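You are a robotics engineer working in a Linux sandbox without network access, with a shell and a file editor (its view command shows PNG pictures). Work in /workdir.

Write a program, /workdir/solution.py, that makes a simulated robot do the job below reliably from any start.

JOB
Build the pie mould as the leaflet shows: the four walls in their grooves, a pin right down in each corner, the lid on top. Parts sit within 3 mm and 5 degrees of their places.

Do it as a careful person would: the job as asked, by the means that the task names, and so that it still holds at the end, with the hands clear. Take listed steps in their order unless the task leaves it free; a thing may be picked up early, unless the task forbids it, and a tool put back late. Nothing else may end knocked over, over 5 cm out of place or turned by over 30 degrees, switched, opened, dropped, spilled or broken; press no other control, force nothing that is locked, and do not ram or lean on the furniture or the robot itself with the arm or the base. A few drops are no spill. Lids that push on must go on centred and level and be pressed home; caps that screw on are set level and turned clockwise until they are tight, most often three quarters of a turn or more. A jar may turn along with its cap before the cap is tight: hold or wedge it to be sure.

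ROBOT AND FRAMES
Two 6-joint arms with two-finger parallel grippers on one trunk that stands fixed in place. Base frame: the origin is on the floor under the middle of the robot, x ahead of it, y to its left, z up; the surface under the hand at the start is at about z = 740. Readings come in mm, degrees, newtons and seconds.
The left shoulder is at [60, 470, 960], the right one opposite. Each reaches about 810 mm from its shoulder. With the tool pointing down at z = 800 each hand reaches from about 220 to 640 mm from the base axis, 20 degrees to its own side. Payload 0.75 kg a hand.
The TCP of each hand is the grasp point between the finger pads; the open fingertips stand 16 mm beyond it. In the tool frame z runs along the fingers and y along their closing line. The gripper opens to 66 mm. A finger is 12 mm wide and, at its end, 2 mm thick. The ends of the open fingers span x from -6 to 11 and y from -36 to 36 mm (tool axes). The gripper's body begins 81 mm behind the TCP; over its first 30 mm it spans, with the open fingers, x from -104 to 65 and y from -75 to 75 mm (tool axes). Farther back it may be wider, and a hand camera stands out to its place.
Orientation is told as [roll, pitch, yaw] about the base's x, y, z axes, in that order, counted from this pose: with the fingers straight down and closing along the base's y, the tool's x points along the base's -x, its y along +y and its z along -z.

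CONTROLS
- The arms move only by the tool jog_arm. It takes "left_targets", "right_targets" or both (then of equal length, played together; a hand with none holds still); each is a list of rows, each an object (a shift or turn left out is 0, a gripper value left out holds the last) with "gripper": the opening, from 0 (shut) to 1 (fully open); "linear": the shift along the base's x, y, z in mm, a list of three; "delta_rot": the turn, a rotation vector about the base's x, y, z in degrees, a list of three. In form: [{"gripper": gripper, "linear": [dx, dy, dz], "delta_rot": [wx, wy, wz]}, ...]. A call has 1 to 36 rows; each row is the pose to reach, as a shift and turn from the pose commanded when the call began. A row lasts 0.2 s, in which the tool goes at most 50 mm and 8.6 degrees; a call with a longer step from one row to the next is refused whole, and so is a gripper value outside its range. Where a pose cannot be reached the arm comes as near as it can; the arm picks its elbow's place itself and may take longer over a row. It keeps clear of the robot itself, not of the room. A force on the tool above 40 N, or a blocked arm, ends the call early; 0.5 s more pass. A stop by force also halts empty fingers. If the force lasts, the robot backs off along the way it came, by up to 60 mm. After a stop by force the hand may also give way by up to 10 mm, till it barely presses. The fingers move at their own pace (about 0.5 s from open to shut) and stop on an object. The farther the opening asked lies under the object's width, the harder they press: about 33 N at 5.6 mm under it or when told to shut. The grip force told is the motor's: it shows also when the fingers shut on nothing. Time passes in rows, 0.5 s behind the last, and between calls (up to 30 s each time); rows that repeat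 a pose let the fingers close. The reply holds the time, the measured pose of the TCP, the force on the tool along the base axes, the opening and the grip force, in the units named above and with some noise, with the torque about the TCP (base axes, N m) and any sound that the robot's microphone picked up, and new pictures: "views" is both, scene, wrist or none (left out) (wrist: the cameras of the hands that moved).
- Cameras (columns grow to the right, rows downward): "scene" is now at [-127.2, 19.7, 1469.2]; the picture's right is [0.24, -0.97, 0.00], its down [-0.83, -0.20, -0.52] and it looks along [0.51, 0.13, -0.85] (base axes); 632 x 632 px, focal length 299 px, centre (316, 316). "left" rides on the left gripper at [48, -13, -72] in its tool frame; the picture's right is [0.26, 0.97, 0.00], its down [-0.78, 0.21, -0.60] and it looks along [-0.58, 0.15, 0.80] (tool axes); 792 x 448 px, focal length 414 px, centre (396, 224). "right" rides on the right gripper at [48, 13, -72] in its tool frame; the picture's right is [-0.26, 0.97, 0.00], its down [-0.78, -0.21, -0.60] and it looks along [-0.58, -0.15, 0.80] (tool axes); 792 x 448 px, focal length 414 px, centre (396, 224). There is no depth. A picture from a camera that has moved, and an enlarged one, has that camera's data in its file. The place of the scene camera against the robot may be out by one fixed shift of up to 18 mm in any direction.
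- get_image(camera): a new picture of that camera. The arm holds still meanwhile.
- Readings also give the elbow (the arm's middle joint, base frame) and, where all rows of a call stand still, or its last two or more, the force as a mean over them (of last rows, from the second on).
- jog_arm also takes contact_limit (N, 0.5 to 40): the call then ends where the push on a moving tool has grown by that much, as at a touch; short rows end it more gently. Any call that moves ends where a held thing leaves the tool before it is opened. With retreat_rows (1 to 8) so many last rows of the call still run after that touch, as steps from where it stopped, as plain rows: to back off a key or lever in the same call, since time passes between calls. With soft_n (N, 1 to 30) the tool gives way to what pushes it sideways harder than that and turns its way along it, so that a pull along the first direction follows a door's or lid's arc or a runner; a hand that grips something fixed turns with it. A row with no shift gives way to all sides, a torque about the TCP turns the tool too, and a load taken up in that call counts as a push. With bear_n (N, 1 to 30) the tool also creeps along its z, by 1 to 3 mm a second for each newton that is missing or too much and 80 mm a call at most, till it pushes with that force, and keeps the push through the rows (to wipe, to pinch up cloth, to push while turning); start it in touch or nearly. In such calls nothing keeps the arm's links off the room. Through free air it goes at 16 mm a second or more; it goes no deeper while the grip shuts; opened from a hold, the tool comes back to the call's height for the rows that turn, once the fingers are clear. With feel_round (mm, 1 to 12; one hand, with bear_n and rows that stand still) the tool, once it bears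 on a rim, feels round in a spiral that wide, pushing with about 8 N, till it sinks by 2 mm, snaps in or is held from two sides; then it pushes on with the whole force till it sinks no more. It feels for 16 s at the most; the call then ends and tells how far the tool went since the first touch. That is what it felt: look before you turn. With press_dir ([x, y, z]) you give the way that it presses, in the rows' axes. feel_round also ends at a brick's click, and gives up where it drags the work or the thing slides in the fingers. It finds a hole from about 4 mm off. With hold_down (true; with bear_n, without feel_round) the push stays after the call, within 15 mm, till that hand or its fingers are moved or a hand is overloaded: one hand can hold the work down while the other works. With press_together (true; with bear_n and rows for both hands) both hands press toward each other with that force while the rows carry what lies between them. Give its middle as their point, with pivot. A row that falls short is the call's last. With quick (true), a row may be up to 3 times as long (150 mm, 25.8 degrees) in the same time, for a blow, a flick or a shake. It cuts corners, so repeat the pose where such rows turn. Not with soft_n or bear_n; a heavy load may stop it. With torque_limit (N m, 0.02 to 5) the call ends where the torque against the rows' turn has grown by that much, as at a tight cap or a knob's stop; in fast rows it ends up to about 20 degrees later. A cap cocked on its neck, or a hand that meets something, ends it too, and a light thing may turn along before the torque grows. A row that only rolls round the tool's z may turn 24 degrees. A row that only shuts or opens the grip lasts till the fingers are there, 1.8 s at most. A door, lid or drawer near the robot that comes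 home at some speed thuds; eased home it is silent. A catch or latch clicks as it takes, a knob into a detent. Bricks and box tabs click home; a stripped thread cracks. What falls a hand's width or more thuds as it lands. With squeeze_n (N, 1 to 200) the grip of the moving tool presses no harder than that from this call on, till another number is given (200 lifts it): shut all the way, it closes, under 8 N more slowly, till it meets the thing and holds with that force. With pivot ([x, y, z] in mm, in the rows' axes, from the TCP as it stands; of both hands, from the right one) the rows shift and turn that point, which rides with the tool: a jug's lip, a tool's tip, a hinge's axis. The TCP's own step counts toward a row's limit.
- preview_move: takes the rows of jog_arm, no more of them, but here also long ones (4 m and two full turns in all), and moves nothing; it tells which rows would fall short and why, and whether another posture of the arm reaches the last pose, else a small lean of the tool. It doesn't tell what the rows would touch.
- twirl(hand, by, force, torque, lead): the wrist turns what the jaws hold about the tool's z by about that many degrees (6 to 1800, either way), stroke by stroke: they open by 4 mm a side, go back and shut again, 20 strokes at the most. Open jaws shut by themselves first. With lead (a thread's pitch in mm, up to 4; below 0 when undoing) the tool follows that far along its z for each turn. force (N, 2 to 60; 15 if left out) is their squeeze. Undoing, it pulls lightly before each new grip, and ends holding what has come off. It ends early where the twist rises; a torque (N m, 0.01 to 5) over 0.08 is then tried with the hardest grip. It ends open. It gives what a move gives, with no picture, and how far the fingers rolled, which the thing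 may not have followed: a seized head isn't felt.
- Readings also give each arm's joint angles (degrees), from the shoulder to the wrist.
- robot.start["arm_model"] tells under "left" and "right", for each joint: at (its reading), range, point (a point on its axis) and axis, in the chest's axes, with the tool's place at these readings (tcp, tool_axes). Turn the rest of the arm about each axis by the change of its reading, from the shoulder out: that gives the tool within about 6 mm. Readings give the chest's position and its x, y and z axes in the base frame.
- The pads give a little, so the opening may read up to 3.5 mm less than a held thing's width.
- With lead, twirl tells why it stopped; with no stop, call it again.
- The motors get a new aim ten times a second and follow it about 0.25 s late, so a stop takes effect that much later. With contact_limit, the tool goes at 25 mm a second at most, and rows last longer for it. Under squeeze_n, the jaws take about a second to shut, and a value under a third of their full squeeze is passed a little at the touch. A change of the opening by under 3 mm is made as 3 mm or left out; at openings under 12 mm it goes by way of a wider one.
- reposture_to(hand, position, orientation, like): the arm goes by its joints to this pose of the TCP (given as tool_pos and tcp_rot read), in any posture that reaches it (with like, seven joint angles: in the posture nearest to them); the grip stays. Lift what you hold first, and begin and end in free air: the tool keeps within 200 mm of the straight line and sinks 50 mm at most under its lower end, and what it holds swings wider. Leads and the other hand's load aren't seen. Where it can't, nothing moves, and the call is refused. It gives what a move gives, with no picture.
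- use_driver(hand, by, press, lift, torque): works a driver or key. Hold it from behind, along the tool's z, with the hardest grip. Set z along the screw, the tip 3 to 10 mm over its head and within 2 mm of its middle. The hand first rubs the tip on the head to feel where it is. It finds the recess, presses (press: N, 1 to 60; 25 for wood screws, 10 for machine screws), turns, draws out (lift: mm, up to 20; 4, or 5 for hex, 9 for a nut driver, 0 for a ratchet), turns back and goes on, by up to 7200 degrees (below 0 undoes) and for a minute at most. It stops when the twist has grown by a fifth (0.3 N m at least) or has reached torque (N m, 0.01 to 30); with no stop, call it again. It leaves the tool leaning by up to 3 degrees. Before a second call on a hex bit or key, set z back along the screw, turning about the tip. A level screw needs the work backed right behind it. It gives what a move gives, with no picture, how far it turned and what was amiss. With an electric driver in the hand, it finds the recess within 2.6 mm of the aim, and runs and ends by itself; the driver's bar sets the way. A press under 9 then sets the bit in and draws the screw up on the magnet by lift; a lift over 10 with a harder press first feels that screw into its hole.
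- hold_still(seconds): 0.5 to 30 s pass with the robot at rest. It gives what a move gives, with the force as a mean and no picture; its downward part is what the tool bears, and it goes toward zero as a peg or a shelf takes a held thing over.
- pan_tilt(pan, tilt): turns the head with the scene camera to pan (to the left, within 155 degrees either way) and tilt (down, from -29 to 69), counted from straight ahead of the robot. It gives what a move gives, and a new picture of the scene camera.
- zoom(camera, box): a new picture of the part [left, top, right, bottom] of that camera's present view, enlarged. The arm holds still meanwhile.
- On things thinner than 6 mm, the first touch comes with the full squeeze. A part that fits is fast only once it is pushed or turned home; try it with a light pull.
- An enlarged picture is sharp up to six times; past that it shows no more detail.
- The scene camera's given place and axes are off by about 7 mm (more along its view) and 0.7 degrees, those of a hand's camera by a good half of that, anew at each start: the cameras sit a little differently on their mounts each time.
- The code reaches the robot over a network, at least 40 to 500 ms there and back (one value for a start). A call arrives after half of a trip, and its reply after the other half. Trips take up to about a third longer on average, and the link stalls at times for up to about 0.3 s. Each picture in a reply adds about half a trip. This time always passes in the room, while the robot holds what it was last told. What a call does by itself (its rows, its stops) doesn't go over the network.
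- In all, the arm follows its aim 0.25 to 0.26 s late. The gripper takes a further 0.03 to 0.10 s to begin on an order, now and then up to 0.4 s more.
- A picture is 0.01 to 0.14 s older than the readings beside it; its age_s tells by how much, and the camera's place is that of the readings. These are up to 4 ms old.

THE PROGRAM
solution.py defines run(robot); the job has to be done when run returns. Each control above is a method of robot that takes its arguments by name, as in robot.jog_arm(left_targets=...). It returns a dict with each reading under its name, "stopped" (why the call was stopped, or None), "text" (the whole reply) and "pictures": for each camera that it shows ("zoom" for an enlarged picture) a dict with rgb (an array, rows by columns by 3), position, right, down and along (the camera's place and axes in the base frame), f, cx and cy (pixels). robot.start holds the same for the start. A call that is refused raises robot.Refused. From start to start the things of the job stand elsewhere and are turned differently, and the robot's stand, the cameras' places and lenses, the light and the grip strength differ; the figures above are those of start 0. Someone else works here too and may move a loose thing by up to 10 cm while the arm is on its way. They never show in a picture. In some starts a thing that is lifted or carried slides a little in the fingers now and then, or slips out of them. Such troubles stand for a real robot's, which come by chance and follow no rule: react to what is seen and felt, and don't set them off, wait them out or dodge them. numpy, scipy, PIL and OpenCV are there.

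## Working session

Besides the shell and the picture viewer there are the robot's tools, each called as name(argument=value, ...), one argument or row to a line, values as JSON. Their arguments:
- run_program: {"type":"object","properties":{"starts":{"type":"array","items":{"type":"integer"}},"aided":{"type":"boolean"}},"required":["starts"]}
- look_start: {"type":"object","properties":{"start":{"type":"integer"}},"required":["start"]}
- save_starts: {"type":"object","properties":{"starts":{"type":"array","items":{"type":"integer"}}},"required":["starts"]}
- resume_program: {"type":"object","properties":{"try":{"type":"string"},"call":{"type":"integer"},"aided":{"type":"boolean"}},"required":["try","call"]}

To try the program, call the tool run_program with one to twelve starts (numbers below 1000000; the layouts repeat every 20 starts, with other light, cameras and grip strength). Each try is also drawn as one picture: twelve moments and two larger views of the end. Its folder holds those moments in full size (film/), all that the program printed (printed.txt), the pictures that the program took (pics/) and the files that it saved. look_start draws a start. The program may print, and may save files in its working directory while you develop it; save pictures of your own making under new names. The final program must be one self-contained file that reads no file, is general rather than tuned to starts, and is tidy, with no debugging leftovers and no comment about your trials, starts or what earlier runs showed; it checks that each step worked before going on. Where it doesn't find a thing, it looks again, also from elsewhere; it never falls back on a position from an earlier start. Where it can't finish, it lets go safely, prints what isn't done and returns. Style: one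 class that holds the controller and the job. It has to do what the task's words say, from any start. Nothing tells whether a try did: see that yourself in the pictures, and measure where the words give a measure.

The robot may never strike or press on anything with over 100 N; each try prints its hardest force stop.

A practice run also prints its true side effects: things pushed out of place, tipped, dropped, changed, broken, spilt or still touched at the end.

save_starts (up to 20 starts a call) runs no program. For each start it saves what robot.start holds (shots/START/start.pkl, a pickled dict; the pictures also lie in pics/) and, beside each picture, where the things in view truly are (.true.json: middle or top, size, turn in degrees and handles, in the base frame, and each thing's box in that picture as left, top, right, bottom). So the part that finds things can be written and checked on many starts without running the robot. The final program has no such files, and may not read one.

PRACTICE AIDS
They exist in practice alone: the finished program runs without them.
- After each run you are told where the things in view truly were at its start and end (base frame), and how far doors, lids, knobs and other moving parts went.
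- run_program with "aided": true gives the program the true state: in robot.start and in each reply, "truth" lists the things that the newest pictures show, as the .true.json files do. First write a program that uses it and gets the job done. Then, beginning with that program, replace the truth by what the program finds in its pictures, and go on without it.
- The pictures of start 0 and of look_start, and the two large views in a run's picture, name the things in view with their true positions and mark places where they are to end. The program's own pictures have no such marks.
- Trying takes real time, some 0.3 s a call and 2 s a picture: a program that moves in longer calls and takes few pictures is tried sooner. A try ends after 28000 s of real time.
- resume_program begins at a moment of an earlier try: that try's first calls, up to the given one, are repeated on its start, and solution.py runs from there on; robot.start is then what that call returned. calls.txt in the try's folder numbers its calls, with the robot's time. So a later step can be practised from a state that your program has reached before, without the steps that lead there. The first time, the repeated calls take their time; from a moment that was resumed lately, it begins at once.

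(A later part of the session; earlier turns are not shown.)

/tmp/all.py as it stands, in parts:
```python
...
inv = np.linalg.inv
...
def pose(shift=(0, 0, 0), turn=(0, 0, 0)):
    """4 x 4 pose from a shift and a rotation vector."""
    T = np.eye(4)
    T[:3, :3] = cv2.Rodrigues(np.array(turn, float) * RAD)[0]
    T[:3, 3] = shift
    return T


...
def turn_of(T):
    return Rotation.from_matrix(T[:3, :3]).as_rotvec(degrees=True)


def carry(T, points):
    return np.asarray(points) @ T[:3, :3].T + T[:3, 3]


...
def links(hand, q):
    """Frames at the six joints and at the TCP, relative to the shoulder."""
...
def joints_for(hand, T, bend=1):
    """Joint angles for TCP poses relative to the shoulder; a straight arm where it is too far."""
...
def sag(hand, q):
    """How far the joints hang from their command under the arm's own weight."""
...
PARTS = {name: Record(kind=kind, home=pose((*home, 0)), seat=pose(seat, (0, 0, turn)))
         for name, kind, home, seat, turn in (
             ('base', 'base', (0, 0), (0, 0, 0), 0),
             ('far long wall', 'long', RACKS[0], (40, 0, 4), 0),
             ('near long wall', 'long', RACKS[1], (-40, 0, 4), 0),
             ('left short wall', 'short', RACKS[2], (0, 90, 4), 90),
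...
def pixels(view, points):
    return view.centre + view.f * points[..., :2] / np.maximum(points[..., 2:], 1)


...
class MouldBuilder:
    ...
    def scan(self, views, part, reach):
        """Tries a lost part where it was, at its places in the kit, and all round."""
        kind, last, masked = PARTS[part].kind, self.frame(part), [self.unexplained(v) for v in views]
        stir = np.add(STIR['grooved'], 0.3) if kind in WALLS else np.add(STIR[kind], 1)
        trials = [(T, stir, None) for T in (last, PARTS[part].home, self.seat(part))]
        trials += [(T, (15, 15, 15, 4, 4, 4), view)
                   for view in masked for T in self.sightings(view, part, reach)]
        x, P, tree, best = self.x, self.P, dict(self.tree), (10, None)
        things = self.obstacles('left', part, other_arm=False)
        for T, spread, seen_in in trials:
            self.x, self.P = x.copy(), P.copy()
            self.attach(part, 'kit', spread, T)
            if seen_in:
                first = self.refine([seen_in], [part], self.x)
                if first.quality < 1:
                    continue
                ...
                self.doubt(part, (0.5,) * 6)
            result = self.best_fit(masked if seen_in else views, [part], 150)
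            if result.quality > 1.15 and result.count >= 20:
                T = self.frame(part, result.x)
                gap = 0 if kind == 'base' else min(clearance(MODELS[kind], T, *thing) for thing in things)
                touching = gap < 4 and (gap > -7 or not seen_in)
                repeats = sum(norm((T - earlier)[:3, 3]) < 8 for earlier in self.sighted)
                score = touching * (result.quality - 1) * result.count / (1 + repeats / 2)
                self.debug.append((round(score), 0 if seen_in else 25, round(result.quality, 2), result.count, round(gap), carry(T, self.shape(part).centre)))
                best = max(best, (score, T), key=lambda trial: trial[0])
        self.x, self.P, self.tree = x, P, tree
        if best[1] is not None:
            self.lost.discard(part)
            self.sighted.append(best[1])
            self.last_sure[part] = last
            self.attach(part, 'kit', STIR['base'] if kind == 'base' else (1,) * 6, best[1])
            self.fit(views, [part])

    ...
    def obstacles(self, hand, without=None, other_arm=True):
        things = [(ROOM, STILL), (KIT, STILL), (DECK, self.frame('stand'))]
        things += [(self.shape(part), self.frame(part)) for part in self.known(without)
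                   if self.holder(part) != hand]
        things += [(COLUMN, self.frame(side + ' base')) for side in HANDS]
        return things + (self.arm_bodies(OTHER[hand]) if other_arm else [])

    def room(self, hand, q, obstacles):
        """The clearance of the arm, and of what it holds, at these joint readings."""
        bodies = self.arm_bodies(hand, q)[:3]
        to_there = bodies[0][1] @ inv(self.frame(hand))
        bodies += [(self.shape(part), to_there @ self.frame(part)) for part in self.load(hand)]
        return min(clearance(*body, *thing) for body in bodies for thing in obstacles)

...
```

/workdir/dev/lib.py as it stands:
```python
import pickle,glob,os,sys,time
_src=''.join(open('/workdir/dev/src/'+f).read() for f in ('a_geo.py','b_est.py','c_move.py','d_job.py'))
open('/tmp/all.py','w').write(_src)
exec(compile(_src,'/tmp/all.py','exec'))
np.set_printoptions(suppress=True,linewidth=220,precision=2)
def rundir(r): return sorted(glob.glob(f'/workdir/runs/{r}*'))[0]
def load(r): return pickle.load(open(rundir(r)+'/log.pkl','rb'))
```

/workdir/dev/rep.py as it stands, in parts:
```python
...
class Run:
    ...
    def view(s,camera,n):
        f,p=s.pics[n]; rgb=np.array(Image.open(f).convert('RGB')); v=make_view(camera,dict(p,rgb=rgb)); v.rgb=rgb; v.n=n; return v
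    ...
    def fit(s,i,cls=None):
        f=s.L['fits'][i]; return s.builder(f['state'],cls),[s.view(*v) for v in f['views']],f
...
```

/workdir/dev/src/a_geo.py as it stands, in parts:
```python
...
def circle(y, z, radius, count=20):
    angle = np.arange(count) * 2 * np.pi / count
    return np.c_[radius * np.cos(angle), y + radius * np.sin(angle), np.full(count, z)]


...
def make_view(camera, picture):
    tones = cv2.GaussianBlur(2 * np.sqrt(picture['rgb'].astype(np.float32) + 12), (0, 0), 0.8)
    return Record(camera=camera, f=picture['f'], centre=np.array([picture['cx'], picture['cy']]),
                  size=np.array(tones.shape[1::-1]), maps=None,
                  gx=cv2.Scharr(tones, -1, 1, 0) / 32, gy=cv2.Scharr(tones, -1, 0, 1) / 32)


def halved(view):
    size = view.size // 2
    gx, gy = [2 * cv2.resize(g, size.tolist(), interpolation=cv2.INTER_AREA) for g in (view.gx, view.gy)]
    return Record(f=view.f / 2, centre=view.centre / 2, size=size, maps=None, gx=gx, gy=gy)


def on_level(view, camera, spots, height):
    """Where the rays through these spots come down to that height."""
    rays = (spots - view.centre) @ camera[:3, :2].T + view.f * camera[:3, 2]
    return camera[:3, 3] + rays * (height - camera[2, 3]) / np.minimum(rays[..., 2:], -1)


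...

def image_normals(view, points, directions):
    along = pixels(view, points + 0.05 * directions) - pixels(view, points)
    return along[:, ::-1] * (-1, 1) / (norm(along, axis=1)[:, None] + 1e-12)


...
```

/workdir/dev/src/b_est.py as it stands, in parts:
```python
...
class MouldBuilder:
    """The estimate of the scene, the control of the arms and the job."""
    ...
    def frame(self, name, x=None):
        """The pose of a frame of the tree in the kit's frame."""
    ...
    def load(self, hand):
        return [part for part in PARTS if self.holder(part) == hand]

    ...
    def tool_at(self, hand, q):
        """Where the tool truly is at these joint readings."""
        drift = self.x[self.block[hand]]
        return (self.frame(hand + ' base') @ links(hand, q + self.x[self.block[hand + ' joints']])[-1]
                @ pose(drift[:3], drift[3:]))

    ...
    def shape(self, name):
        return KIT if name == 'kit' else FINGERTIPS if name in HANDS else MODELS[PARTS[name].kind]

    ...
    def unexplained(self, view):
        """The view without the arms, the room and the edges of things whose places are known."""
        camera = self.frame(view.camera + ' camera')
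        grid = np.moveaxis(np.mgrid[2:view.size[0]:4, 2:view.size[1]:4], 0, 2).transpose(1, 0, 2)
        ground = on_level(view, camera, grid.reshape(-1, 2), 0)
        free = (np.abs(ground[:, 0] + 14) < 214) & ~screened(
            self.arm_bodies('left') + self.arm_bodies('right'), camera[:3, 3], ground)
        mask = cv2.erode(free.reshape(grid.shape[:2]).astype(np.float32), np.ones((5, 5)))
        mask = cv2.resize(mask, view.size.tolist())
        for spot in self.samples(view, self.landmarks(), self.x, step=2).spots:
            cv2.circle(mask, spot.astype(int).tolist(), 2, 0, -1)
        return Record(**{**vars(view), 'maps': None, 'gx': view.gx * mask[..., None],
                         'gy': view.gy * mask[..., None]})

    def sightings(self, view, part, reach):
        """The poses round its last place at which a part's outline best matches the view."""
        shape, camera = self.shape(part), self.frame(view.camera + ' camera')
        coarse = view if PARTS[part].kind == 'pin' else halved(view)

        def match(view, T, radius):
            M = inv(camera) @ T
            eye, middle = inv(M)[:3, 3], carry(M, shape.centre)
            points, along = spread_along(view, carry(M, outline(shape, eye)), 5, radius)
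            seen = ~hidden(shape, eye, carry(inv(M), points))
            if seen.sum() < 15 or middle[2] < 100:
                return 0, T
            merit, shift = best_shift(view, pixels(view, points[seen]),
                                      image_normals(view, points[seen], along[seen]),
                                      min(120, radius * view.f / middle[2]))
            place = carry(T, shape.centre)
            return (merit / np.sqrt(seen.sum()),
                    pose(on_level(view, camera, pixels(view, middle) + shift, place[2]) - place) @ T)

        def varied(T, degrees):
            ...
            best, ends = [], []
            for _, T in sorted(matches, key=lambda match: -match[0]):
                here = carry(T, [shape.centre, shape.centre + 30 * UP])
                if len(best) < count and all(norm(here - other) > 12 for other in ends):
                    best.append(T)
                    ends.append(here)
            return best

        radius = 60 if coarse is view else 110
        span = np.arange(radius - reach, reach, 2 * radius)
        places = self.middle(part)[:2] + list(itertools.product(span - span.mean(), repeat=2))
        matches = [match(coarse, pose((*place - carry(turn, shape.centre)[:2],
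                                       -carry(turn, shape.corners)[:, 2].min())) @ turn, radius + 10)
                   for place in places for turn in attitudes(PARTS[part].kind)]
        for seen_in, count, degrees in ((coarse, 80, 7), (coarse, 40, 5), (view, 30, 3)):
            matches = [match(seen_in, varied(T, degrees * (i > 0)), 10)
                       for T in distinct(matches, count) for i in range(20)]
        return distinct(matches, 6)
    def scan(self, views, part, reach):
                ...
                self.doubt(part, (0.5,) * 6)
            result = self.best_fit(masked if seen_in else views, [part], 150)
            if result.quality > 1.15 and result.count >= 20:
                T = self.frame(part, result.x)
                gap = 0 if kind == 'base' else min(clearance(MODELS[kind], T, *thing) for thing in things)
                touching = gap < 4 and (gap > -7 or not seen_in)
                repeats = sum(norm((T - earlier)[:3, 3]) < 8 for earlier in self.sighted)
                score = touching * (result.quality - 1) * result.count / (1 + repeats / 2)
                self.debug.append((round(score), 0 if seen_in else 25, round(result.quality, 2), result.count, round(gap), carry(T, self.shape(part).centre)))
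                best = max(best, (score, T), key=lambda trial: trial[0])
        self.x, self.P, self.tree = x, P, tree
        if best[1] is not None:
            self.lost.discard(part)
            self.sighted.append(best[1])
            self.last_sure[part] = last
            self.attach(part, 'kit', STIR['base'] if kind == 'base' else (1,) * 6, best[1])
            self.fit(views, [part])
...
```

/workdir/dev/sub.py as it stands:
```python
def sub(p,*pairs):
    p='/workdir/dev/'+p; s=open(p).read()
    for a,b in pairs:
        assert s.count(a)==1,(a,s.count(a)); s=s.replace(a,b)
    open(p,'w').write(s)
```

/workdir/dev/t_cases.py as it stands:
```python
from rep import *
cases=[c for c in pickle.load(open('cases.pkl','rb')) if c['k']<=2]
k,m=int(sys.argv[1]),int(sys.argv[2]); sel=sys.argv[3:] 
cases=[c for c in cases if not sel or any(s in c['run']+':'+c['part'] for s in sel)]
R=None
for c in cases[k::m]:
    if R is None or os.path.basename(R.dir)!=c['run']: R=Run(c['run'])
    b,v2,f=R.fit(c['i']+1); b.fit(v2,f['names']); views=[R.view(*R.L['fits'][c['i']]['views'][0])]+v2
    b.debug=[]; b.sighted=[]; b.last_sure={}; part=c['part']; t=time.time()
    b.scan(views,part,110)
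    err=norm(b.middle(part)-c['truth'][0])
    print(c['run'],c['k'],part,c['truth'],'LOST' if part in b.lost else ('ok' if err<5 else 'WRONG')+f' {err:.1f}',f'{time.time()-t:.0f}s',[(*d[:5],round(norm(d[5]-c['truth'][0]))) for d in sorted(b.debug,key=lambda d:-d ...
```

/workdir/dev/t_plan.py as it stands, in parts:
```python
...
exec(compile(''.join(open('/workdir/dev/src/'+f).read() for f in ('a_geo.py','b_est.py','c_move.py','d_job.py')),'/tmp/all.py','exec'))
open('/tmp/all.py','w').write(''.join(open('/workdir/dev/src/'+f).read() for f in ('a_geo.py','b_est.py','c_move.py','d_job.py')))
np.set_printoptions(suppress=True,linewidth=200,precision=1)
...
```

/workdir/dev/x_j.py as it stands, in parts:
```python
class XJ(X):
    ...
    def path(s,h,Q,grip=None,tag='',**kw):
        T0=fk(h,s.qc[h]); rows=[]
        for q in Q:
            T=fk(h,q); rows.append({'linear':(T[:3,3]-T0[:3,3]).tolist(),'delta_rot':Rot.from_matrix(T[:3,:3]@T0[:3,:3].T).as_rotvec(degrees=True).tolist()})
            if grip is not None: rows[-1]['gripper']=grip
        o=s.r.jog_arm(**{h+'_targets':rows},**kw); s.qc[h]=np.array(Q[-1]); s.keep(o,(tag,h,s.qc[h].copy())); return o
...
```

View /tmp/m.png

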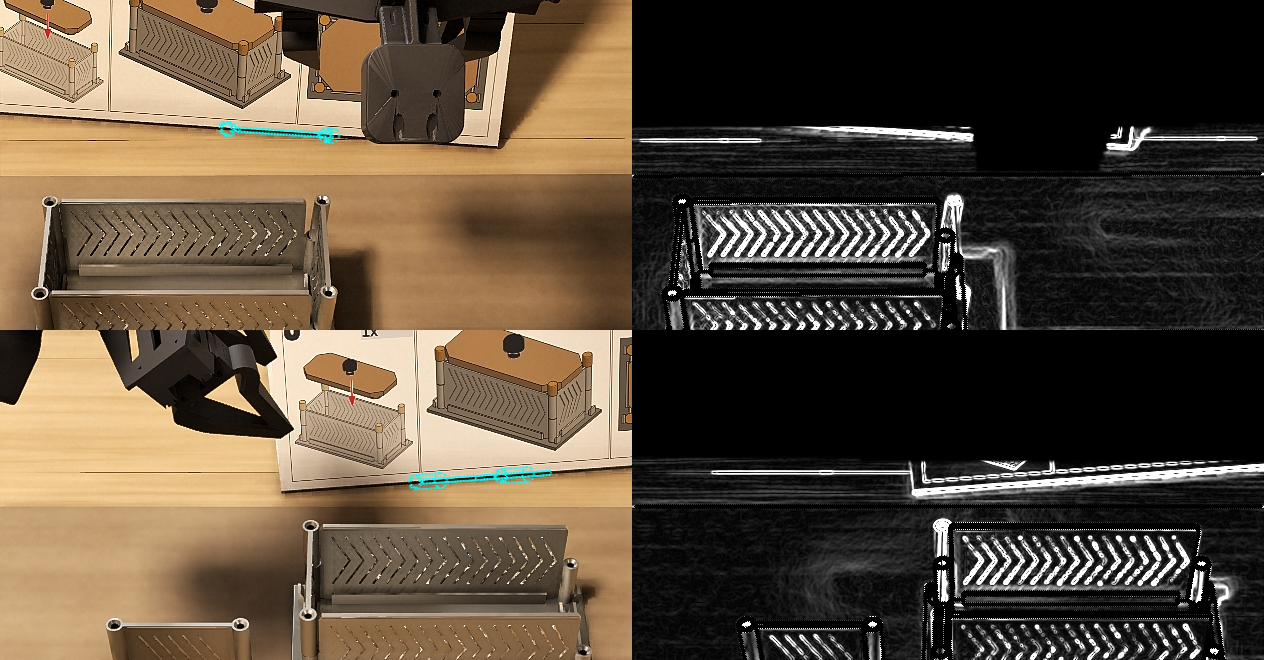

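```bash
cd /workdir/dev && python3 - <<'EOF'
from sub import sub
sub('src/b_est.py',("free = (np.abs(ground[:, 0] + 14) < 214) &","free = (np.abs(ground[:, 0] + 34) < 194) &"))
EOF
grep -h "STOPPED\|Setback" ../runs/016_start48/printed.txt | cut -c1-170; cat > t_dbg.py <<'EOF'
from rep import *
L=load('018_start68'); e=[e for e in L['log'] if e['n']==65][0]
print(e['reply']['text'][:700])
name,args,st=L['snaps'][64]; b=MouldBuilder.__new__(MouldBuilder); vars(b).update(st)
part='near long wall'; ob=b.obstacles('left')
o=links('left',b.aim['left'])[-1]
for i,r in enumerate(e['kw']['left_targets'][:16]):
    T=pose(turn=r['delta_rot'])@o; T[:3,3]=o[:3,3]+r['linear']; q=joints_for('left',T); q=q+sag('left',q)
    W=b.tool_at('left',q)@inv(b.frame('left'))@b.frame(part)
    print(i+1,W[:3,3],turn_of(W),round(b.room('left',q,ob),1))
EOF
OMP_NUM_THREADS=1 python3 t_dbg.py
```

```text
Setback: INJECTED drop of the near long wall at [-153.4  220.3  102.9].
Setback: INJECTED drop of the near right pin at [-113.9 -233.6  164.7].
Setback: INJECTED drop of the lid at [ -60.3 -264.8  150.1].
clock: 163.2
left_tool_pos: [275.6, 282.9, 915.0]
left_tcp_rot: [1.8, 0.8, 62.3]
left_ft_force: [0.7, -0.2, 0.0]
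left_wrist_torque: [-0.06, -0.11, 0.0]
left_finger_gap: 0.0
left_grasp_force: 22.3
left_joint angles: [40.1, -5.4, 0.0, 125.4, 1.3, 61.7, 101.7]
left_elbow: [84.2, 450.1, 1264.1]
right_tool_pos: [239.1, -128.6, 1034.2]
right_tcp_rot: [-2.1, -20.0, 61.8]
right_ft_force: [-0.7, 1.0, 0.6]
right_wrist_torque: [-0.07, -0.01, -0.01]
right_finger_gap: 66.0
right_grasp_force: 0.0
right_joint angles: [63.8, -7.4, 0.0, 105.7, -3.1, 61.8, 3.3]
right_elbow: [69.2, -452.1, 1265.1]
left joints allow a turn about the tool's z of: [270.0, -70.0]
chest position: [0.1, -0.2, 959.8]
chest axes: [[1.
1 [-162.05  231.28   44.44] [-0.92 -0.67  0.03] 29.9
2 [-162.21  230.57   58.19] [-0.97 -0.63 -0.07] 43.3
3 [-162.87  230.76   74.47] [-1.   -0.61 -0.13] 50.6
4 [-162.8   231.97   82.55] [-0.93 -0.66  0.02] 43.1
5 [-162.85  232.64   86.61] [-0.9  -0.69  0.09] 47.1
6 [-164.73  234.73   83.93] [-0.5  -0.25  0.16] 44.5
7 [-163.63  231.6    82.49] [-0.14  0.15 -1.95] 43.0
8 [-160.87  228.38   83.72] [-0.13  0.13 -4.58] 44.2
9 [-156.23  222.89   85.73] [-0.1   0.1  -9.04] 46.2
10 [-150.08  215.31   88.3 ] [ -0.08   0.08 -15.09] 48.8
11 [-143.66  206.96   90.85] [ -0.09   0.07 -21.61] 46.6
12 [-137.85  199.03   93.04] [ -0.1    0.07 -27.71] 40.3
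13 [-132.91  192.03   94.79] [ -0.13   0.07 -33.03] 29.4
14 [-129.25  186.6    96.02] [ -0.16   0.08 -37.09] 23.9
15 [-126.36  182.26   96.95] [ -0.18   0.09 -40.34] 24.7
16 [-123.41  177.94   97.82] [ -0.19   0.08 -43.64] 25.4
```

```bash
cd /workdir/dev && cat > t_dbg.py <<'EOF'
from rep import *
def tint(b,v,pts):
    u=pixels(v,carry(inv(b.frame(v.camera+' camera')),pts)).astype(int)
    ok=((u>=0)&(u<v.size)).all(1)
    if ok.sum()<3: return np.full(2,np.nan)
    L=np.log(v.rgb[u[ok,1],u[ok,0]]+12.)
    return np.median(np.c_[L[:,0]-L[:,1],L[:,1]-L[:,2]],0)
g=np.array(list(itertools.product((-3,0,3),repeat=3)),float)
for r in sorted(glob.glob('/workdir/runs/018_*'))+sorted(glob.glob('/workdir/runs/013_*'))[:6]:
    R=Run(os.path.basename(r)); out=[]
    for cam in ('scene','right'):
        for i,f in enumerate(R.L['fits']):
            if f['names']==['far left pin'] and f['good'] and cam in dict(f['views']):
                b,views,f=R.fit(i); v=[v for v in views if v.camera==cam][0]
                heads=[tint(b,v,carry(b.frame(p),g+(0,0,72))) for p in PARTS if 'pin' in p]
                out.append(f"{cam} head {np.nanmedian(heads,0)} lid {tint(b,v,g*(5,5,0)+(-70,-180,17))} board {tint(b,v,g*(3,3,0)+(-135,-200,0))}"); break
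    print(os.path.basename(r)[4:],' | '.join(out))
EOF
OMP_NUM_THREADS=1 python3 t_dbg.py 2>&1 | grep -v Warn | sed 's/  */ /g'
```

```text
start3 scene head [0.51 0.94] lid [0.12 0.17] board [0.48 0.59] | right head [0.48 0.99] lid [0.12 0.29] board [nan nan]
start37 scene head [0.43 0.93] lid [0.08 0.14] board [0.45 0.5 ] | right head [0.48 0.99] lid [0.11 0.27] board [0.2 0.24]
start6 scene head [0.39 0.93] lid [0.11 0.3 ] board [0.38 0.54] | right head [0.45 1.05] lid [0.13 0.29] board [nan nan]
start61 scene head [0.43 0.94] lid [0.08 0.07] board [0.39 0.45] | right head [0.53 1. ] lid [0.2 0.37] board [nan nan]
start62 scene head [0.37 0.6 ] lid [0.15 0.12] board [0.53 0.58] | right head [0.49 0.95] lid [0.1 0.22] board [nan nan]
start64 scene head [0.43 0.96] lid [0.09 0.1 ] board [0.24 0.38] | right head [0.5 1.11] lid [0.14 0.32] board [nan nan]
start65 
start68 scene head [0.42 0.96] lid [0.08 0.11] board [0.23 0.32] | right head [0.5 0.92] lid [0.34 0.5 ] board [0.27 0.27]
start69 scene head [0.42 0.86] lid [0.07 0.06] board [0.07 0.06] | right head [0.44 0.94] lid [nan nan] board [nan nan]
start70 scene head [0.54 1. ] lid [0.23 0.44] board [0.52 0.6 ] | right head [0.24 0.53] lid [0.21 0.43] board [0.26 0.34]
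start72 scene head [0.49 0.95] lid [0.14 0.15] board [0.49 0.57] | right head [0.41 0.95] lid [nan nan] board [nan nan]
start76 scene head [0.46 0.88] lid [0.11 0.1 ] board [0.11 0.1 ] | right head [0.48 0.98] lid [0.1 0.28] board [nan nan]
start21 scene head [0.46 0.98] lid [0.13 0.08] board [0.15 0.2 ] | right head [0.5 0.99] lid [nan nan] board [nan nan]
start22 scene head [0.39 0.57] lid [0.19 0.22] board [0.58 0.55] | right head [0.56 0.99] lid [0.03 0.31] board [nan nan]
start25 scene head [0.23 0.48] lid [0.09 0.21] board [0.1 0.09] | right head [0.62 1.1 ] lid [0.22 0.38] board [nan nan]
start29 scene head [0.53 0.95] lid [0.12 0.1 ] board [0.11 0.12] | right head [0.42 0.56] lid [nan nan] board [nan nan]
start3 
start30 scene head [0.49 1.01] lid [0.16 0.35] board [0.45 0.58] | right head [0.3 0.86] lid [0.14 0.31] board [0.21 0.28]
```

```bash
cd /workdir/dev && python3 - <<'EOF'
from sub import sub
sub('src/a_geo.py',
("""size=np.array(tones.shape[1::-1]), maps=None,
""","""size=np.array(tones.shape[1::-1]), tones=tones, maps=None,
"""),
('''def image_normals(view''','''def brass_head(view, T):
    """From 0.1 to 1: how yellow the view is at the head of a pin with this pose (camera frame)."""
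    spots = pixels(view, carry(T, np.r_[circle(0, 69, 4, 6), circle(0, 76, 4, 6)]))
    column, row = np.clip(spots, 0, view.size - 1).astype(int).T
    return np.clip(4 * np.sort(np.log(view.tones[row, column]) @ (-2, 4, -2))[-4] - 0.6, 0.1, 1)


def image_normals(view'''))
sub('src/b_est.py',
("""            return (merit / np.sqrt(seen.sum()),
                    pose(on_level(view, camera, pixels(view, middle) + shift, place[2]) - place) @ T)
""","""            T = pose(on_level(view, camera, pixels(view, middle) + shift, place[2]) - place) @ T
            return merit / np.sqrt(seen.sum()) * (brass_head(view, inv(camera) @ T) if pin else 1), T
"""),
("""        coarse = view if PARTS[part].kind == 'pin' else halved(view)
""","""        pin = PARTS[part].kind == 'pin'
        coarse, radius = (view, 40) if pin else (halved(view), 110)
"""),
("""        radius = 60 if coarse is view else 110
""",""),
("""                self.debug.append(""","""                if kind == 'pin':
                    score *= max(brass_head(v, inv(self.frame(v.camera + ' camera')) @ T) for v in views)
                self.debug.append("""),
)
EOF
export OMP_NUM_THREADS=1; (python3 t_cases.py 0 2 pin > /tmp/c0.txt 2>&1 & python3 t_cases.py 1 2 pin > /tmp/c1.txt 2>&1; wait; cat /tmp/c0.txt /tmp/c1.txt | sort | sed 's/array//; s/np.int64//g; s/  */ /g' | cut -c1-190)
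```

```text
016_start46 1 near right pin (([-140., -244., 5.]), 86) ok 2.6 7s [(35, 0, (1.62), 56, -4, 3)]
016_start46 2 near right pin (([-140., -244., 5.]), 86) ok 2.8 7s [(29, 25, (1.48), 60, -3, 3), (7, 0, (1.24), 28, -4, 6)]
016_start48 1 near right pin (([-140., -268., 5.]), 86) ok 3.7 7s [(27, 0, (1.34), 78, 1, 4)]
016_start49 1 near left pin (([-166., -216., 40.]), 2) ok 0.7 8s [(29, 25, (1.49), 60, -11, 1), (29, 25, (1.48), 60, -11, 1), (25, 0, (1.46), 54, -5, 6), (25, 0, (1.46), 55, -5, 6)]
016_start49 1 near right pin (([-132., -133., 5.]), 86) ok 1.2 8s [(51, 0, (1.49), 105, 0, 1), (39, 0, (1.46), 85, -4, 2), (31, 0, (1.38), 82, -3, 3), (12, 0, (1.15), 81, -4, 3)]
016_start51 1 near left pin (([-32., 79., 53.]), 11) WRONG 7.9 8s [(15, 0, (1.27), 54, 1, 8), (15, 0, (1.28), 55, 1, 8), (12, 0, (1.23), 53, 1, 8)]
016_start51 2 near left pin (([-32., 79., 53.]), 11) ok 2.6 8s [(11, 0, (1.19), 56, 1, 3), (11, 0, (1.2), 57, 1, 3), (9, 0, (1.16), 56, 1, 4)]
```

```bash
cd /workdir/dev && python3 - <<'EOF'
from sub import sub
dbg="""                self.debug.append((round(score), 0 if seen_in else 25, round(result.quality, 2), result.count, round(gap), carry(T, self.shape(part).centre)))
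"""
sub('src/b_est.py',(dbg,''),("dict(self.tree), (10, None)","dict(self.tree), (7, None)"))
sub('lib.py',("open('/tmp/all.py','w')","_k='                best = max(best, (score, T)'; _src=_src.replace(_k,%r+_k)\nopen('/tmp/all.py','w')"%dbg))
EOF
export OMP_NUM_THREADS=1; python3 t_plan.py 9 | cut -c1-100; python3 t_cases.py 0 1 018_start72 | cut -c1-100; cp -r src src_019; python3 mk.py ov=0 v=1 limit=2000 "drops=((1,5,1),(5,10,0.9))"
```

```text
The mould is built.
9 (610, 30) rows 1599 time 16 
   far long wall: L s40,z60 t40v- w3 e41 lean18 | near long wall: L s20,z60 t40v- w3 e41 | left shor
018_start72 1 lid (array([  -6., -259.,   21.]), 0) ok 1.4 8s [(396, 0, (1.89), 443, -1, 1), (396, 0
```

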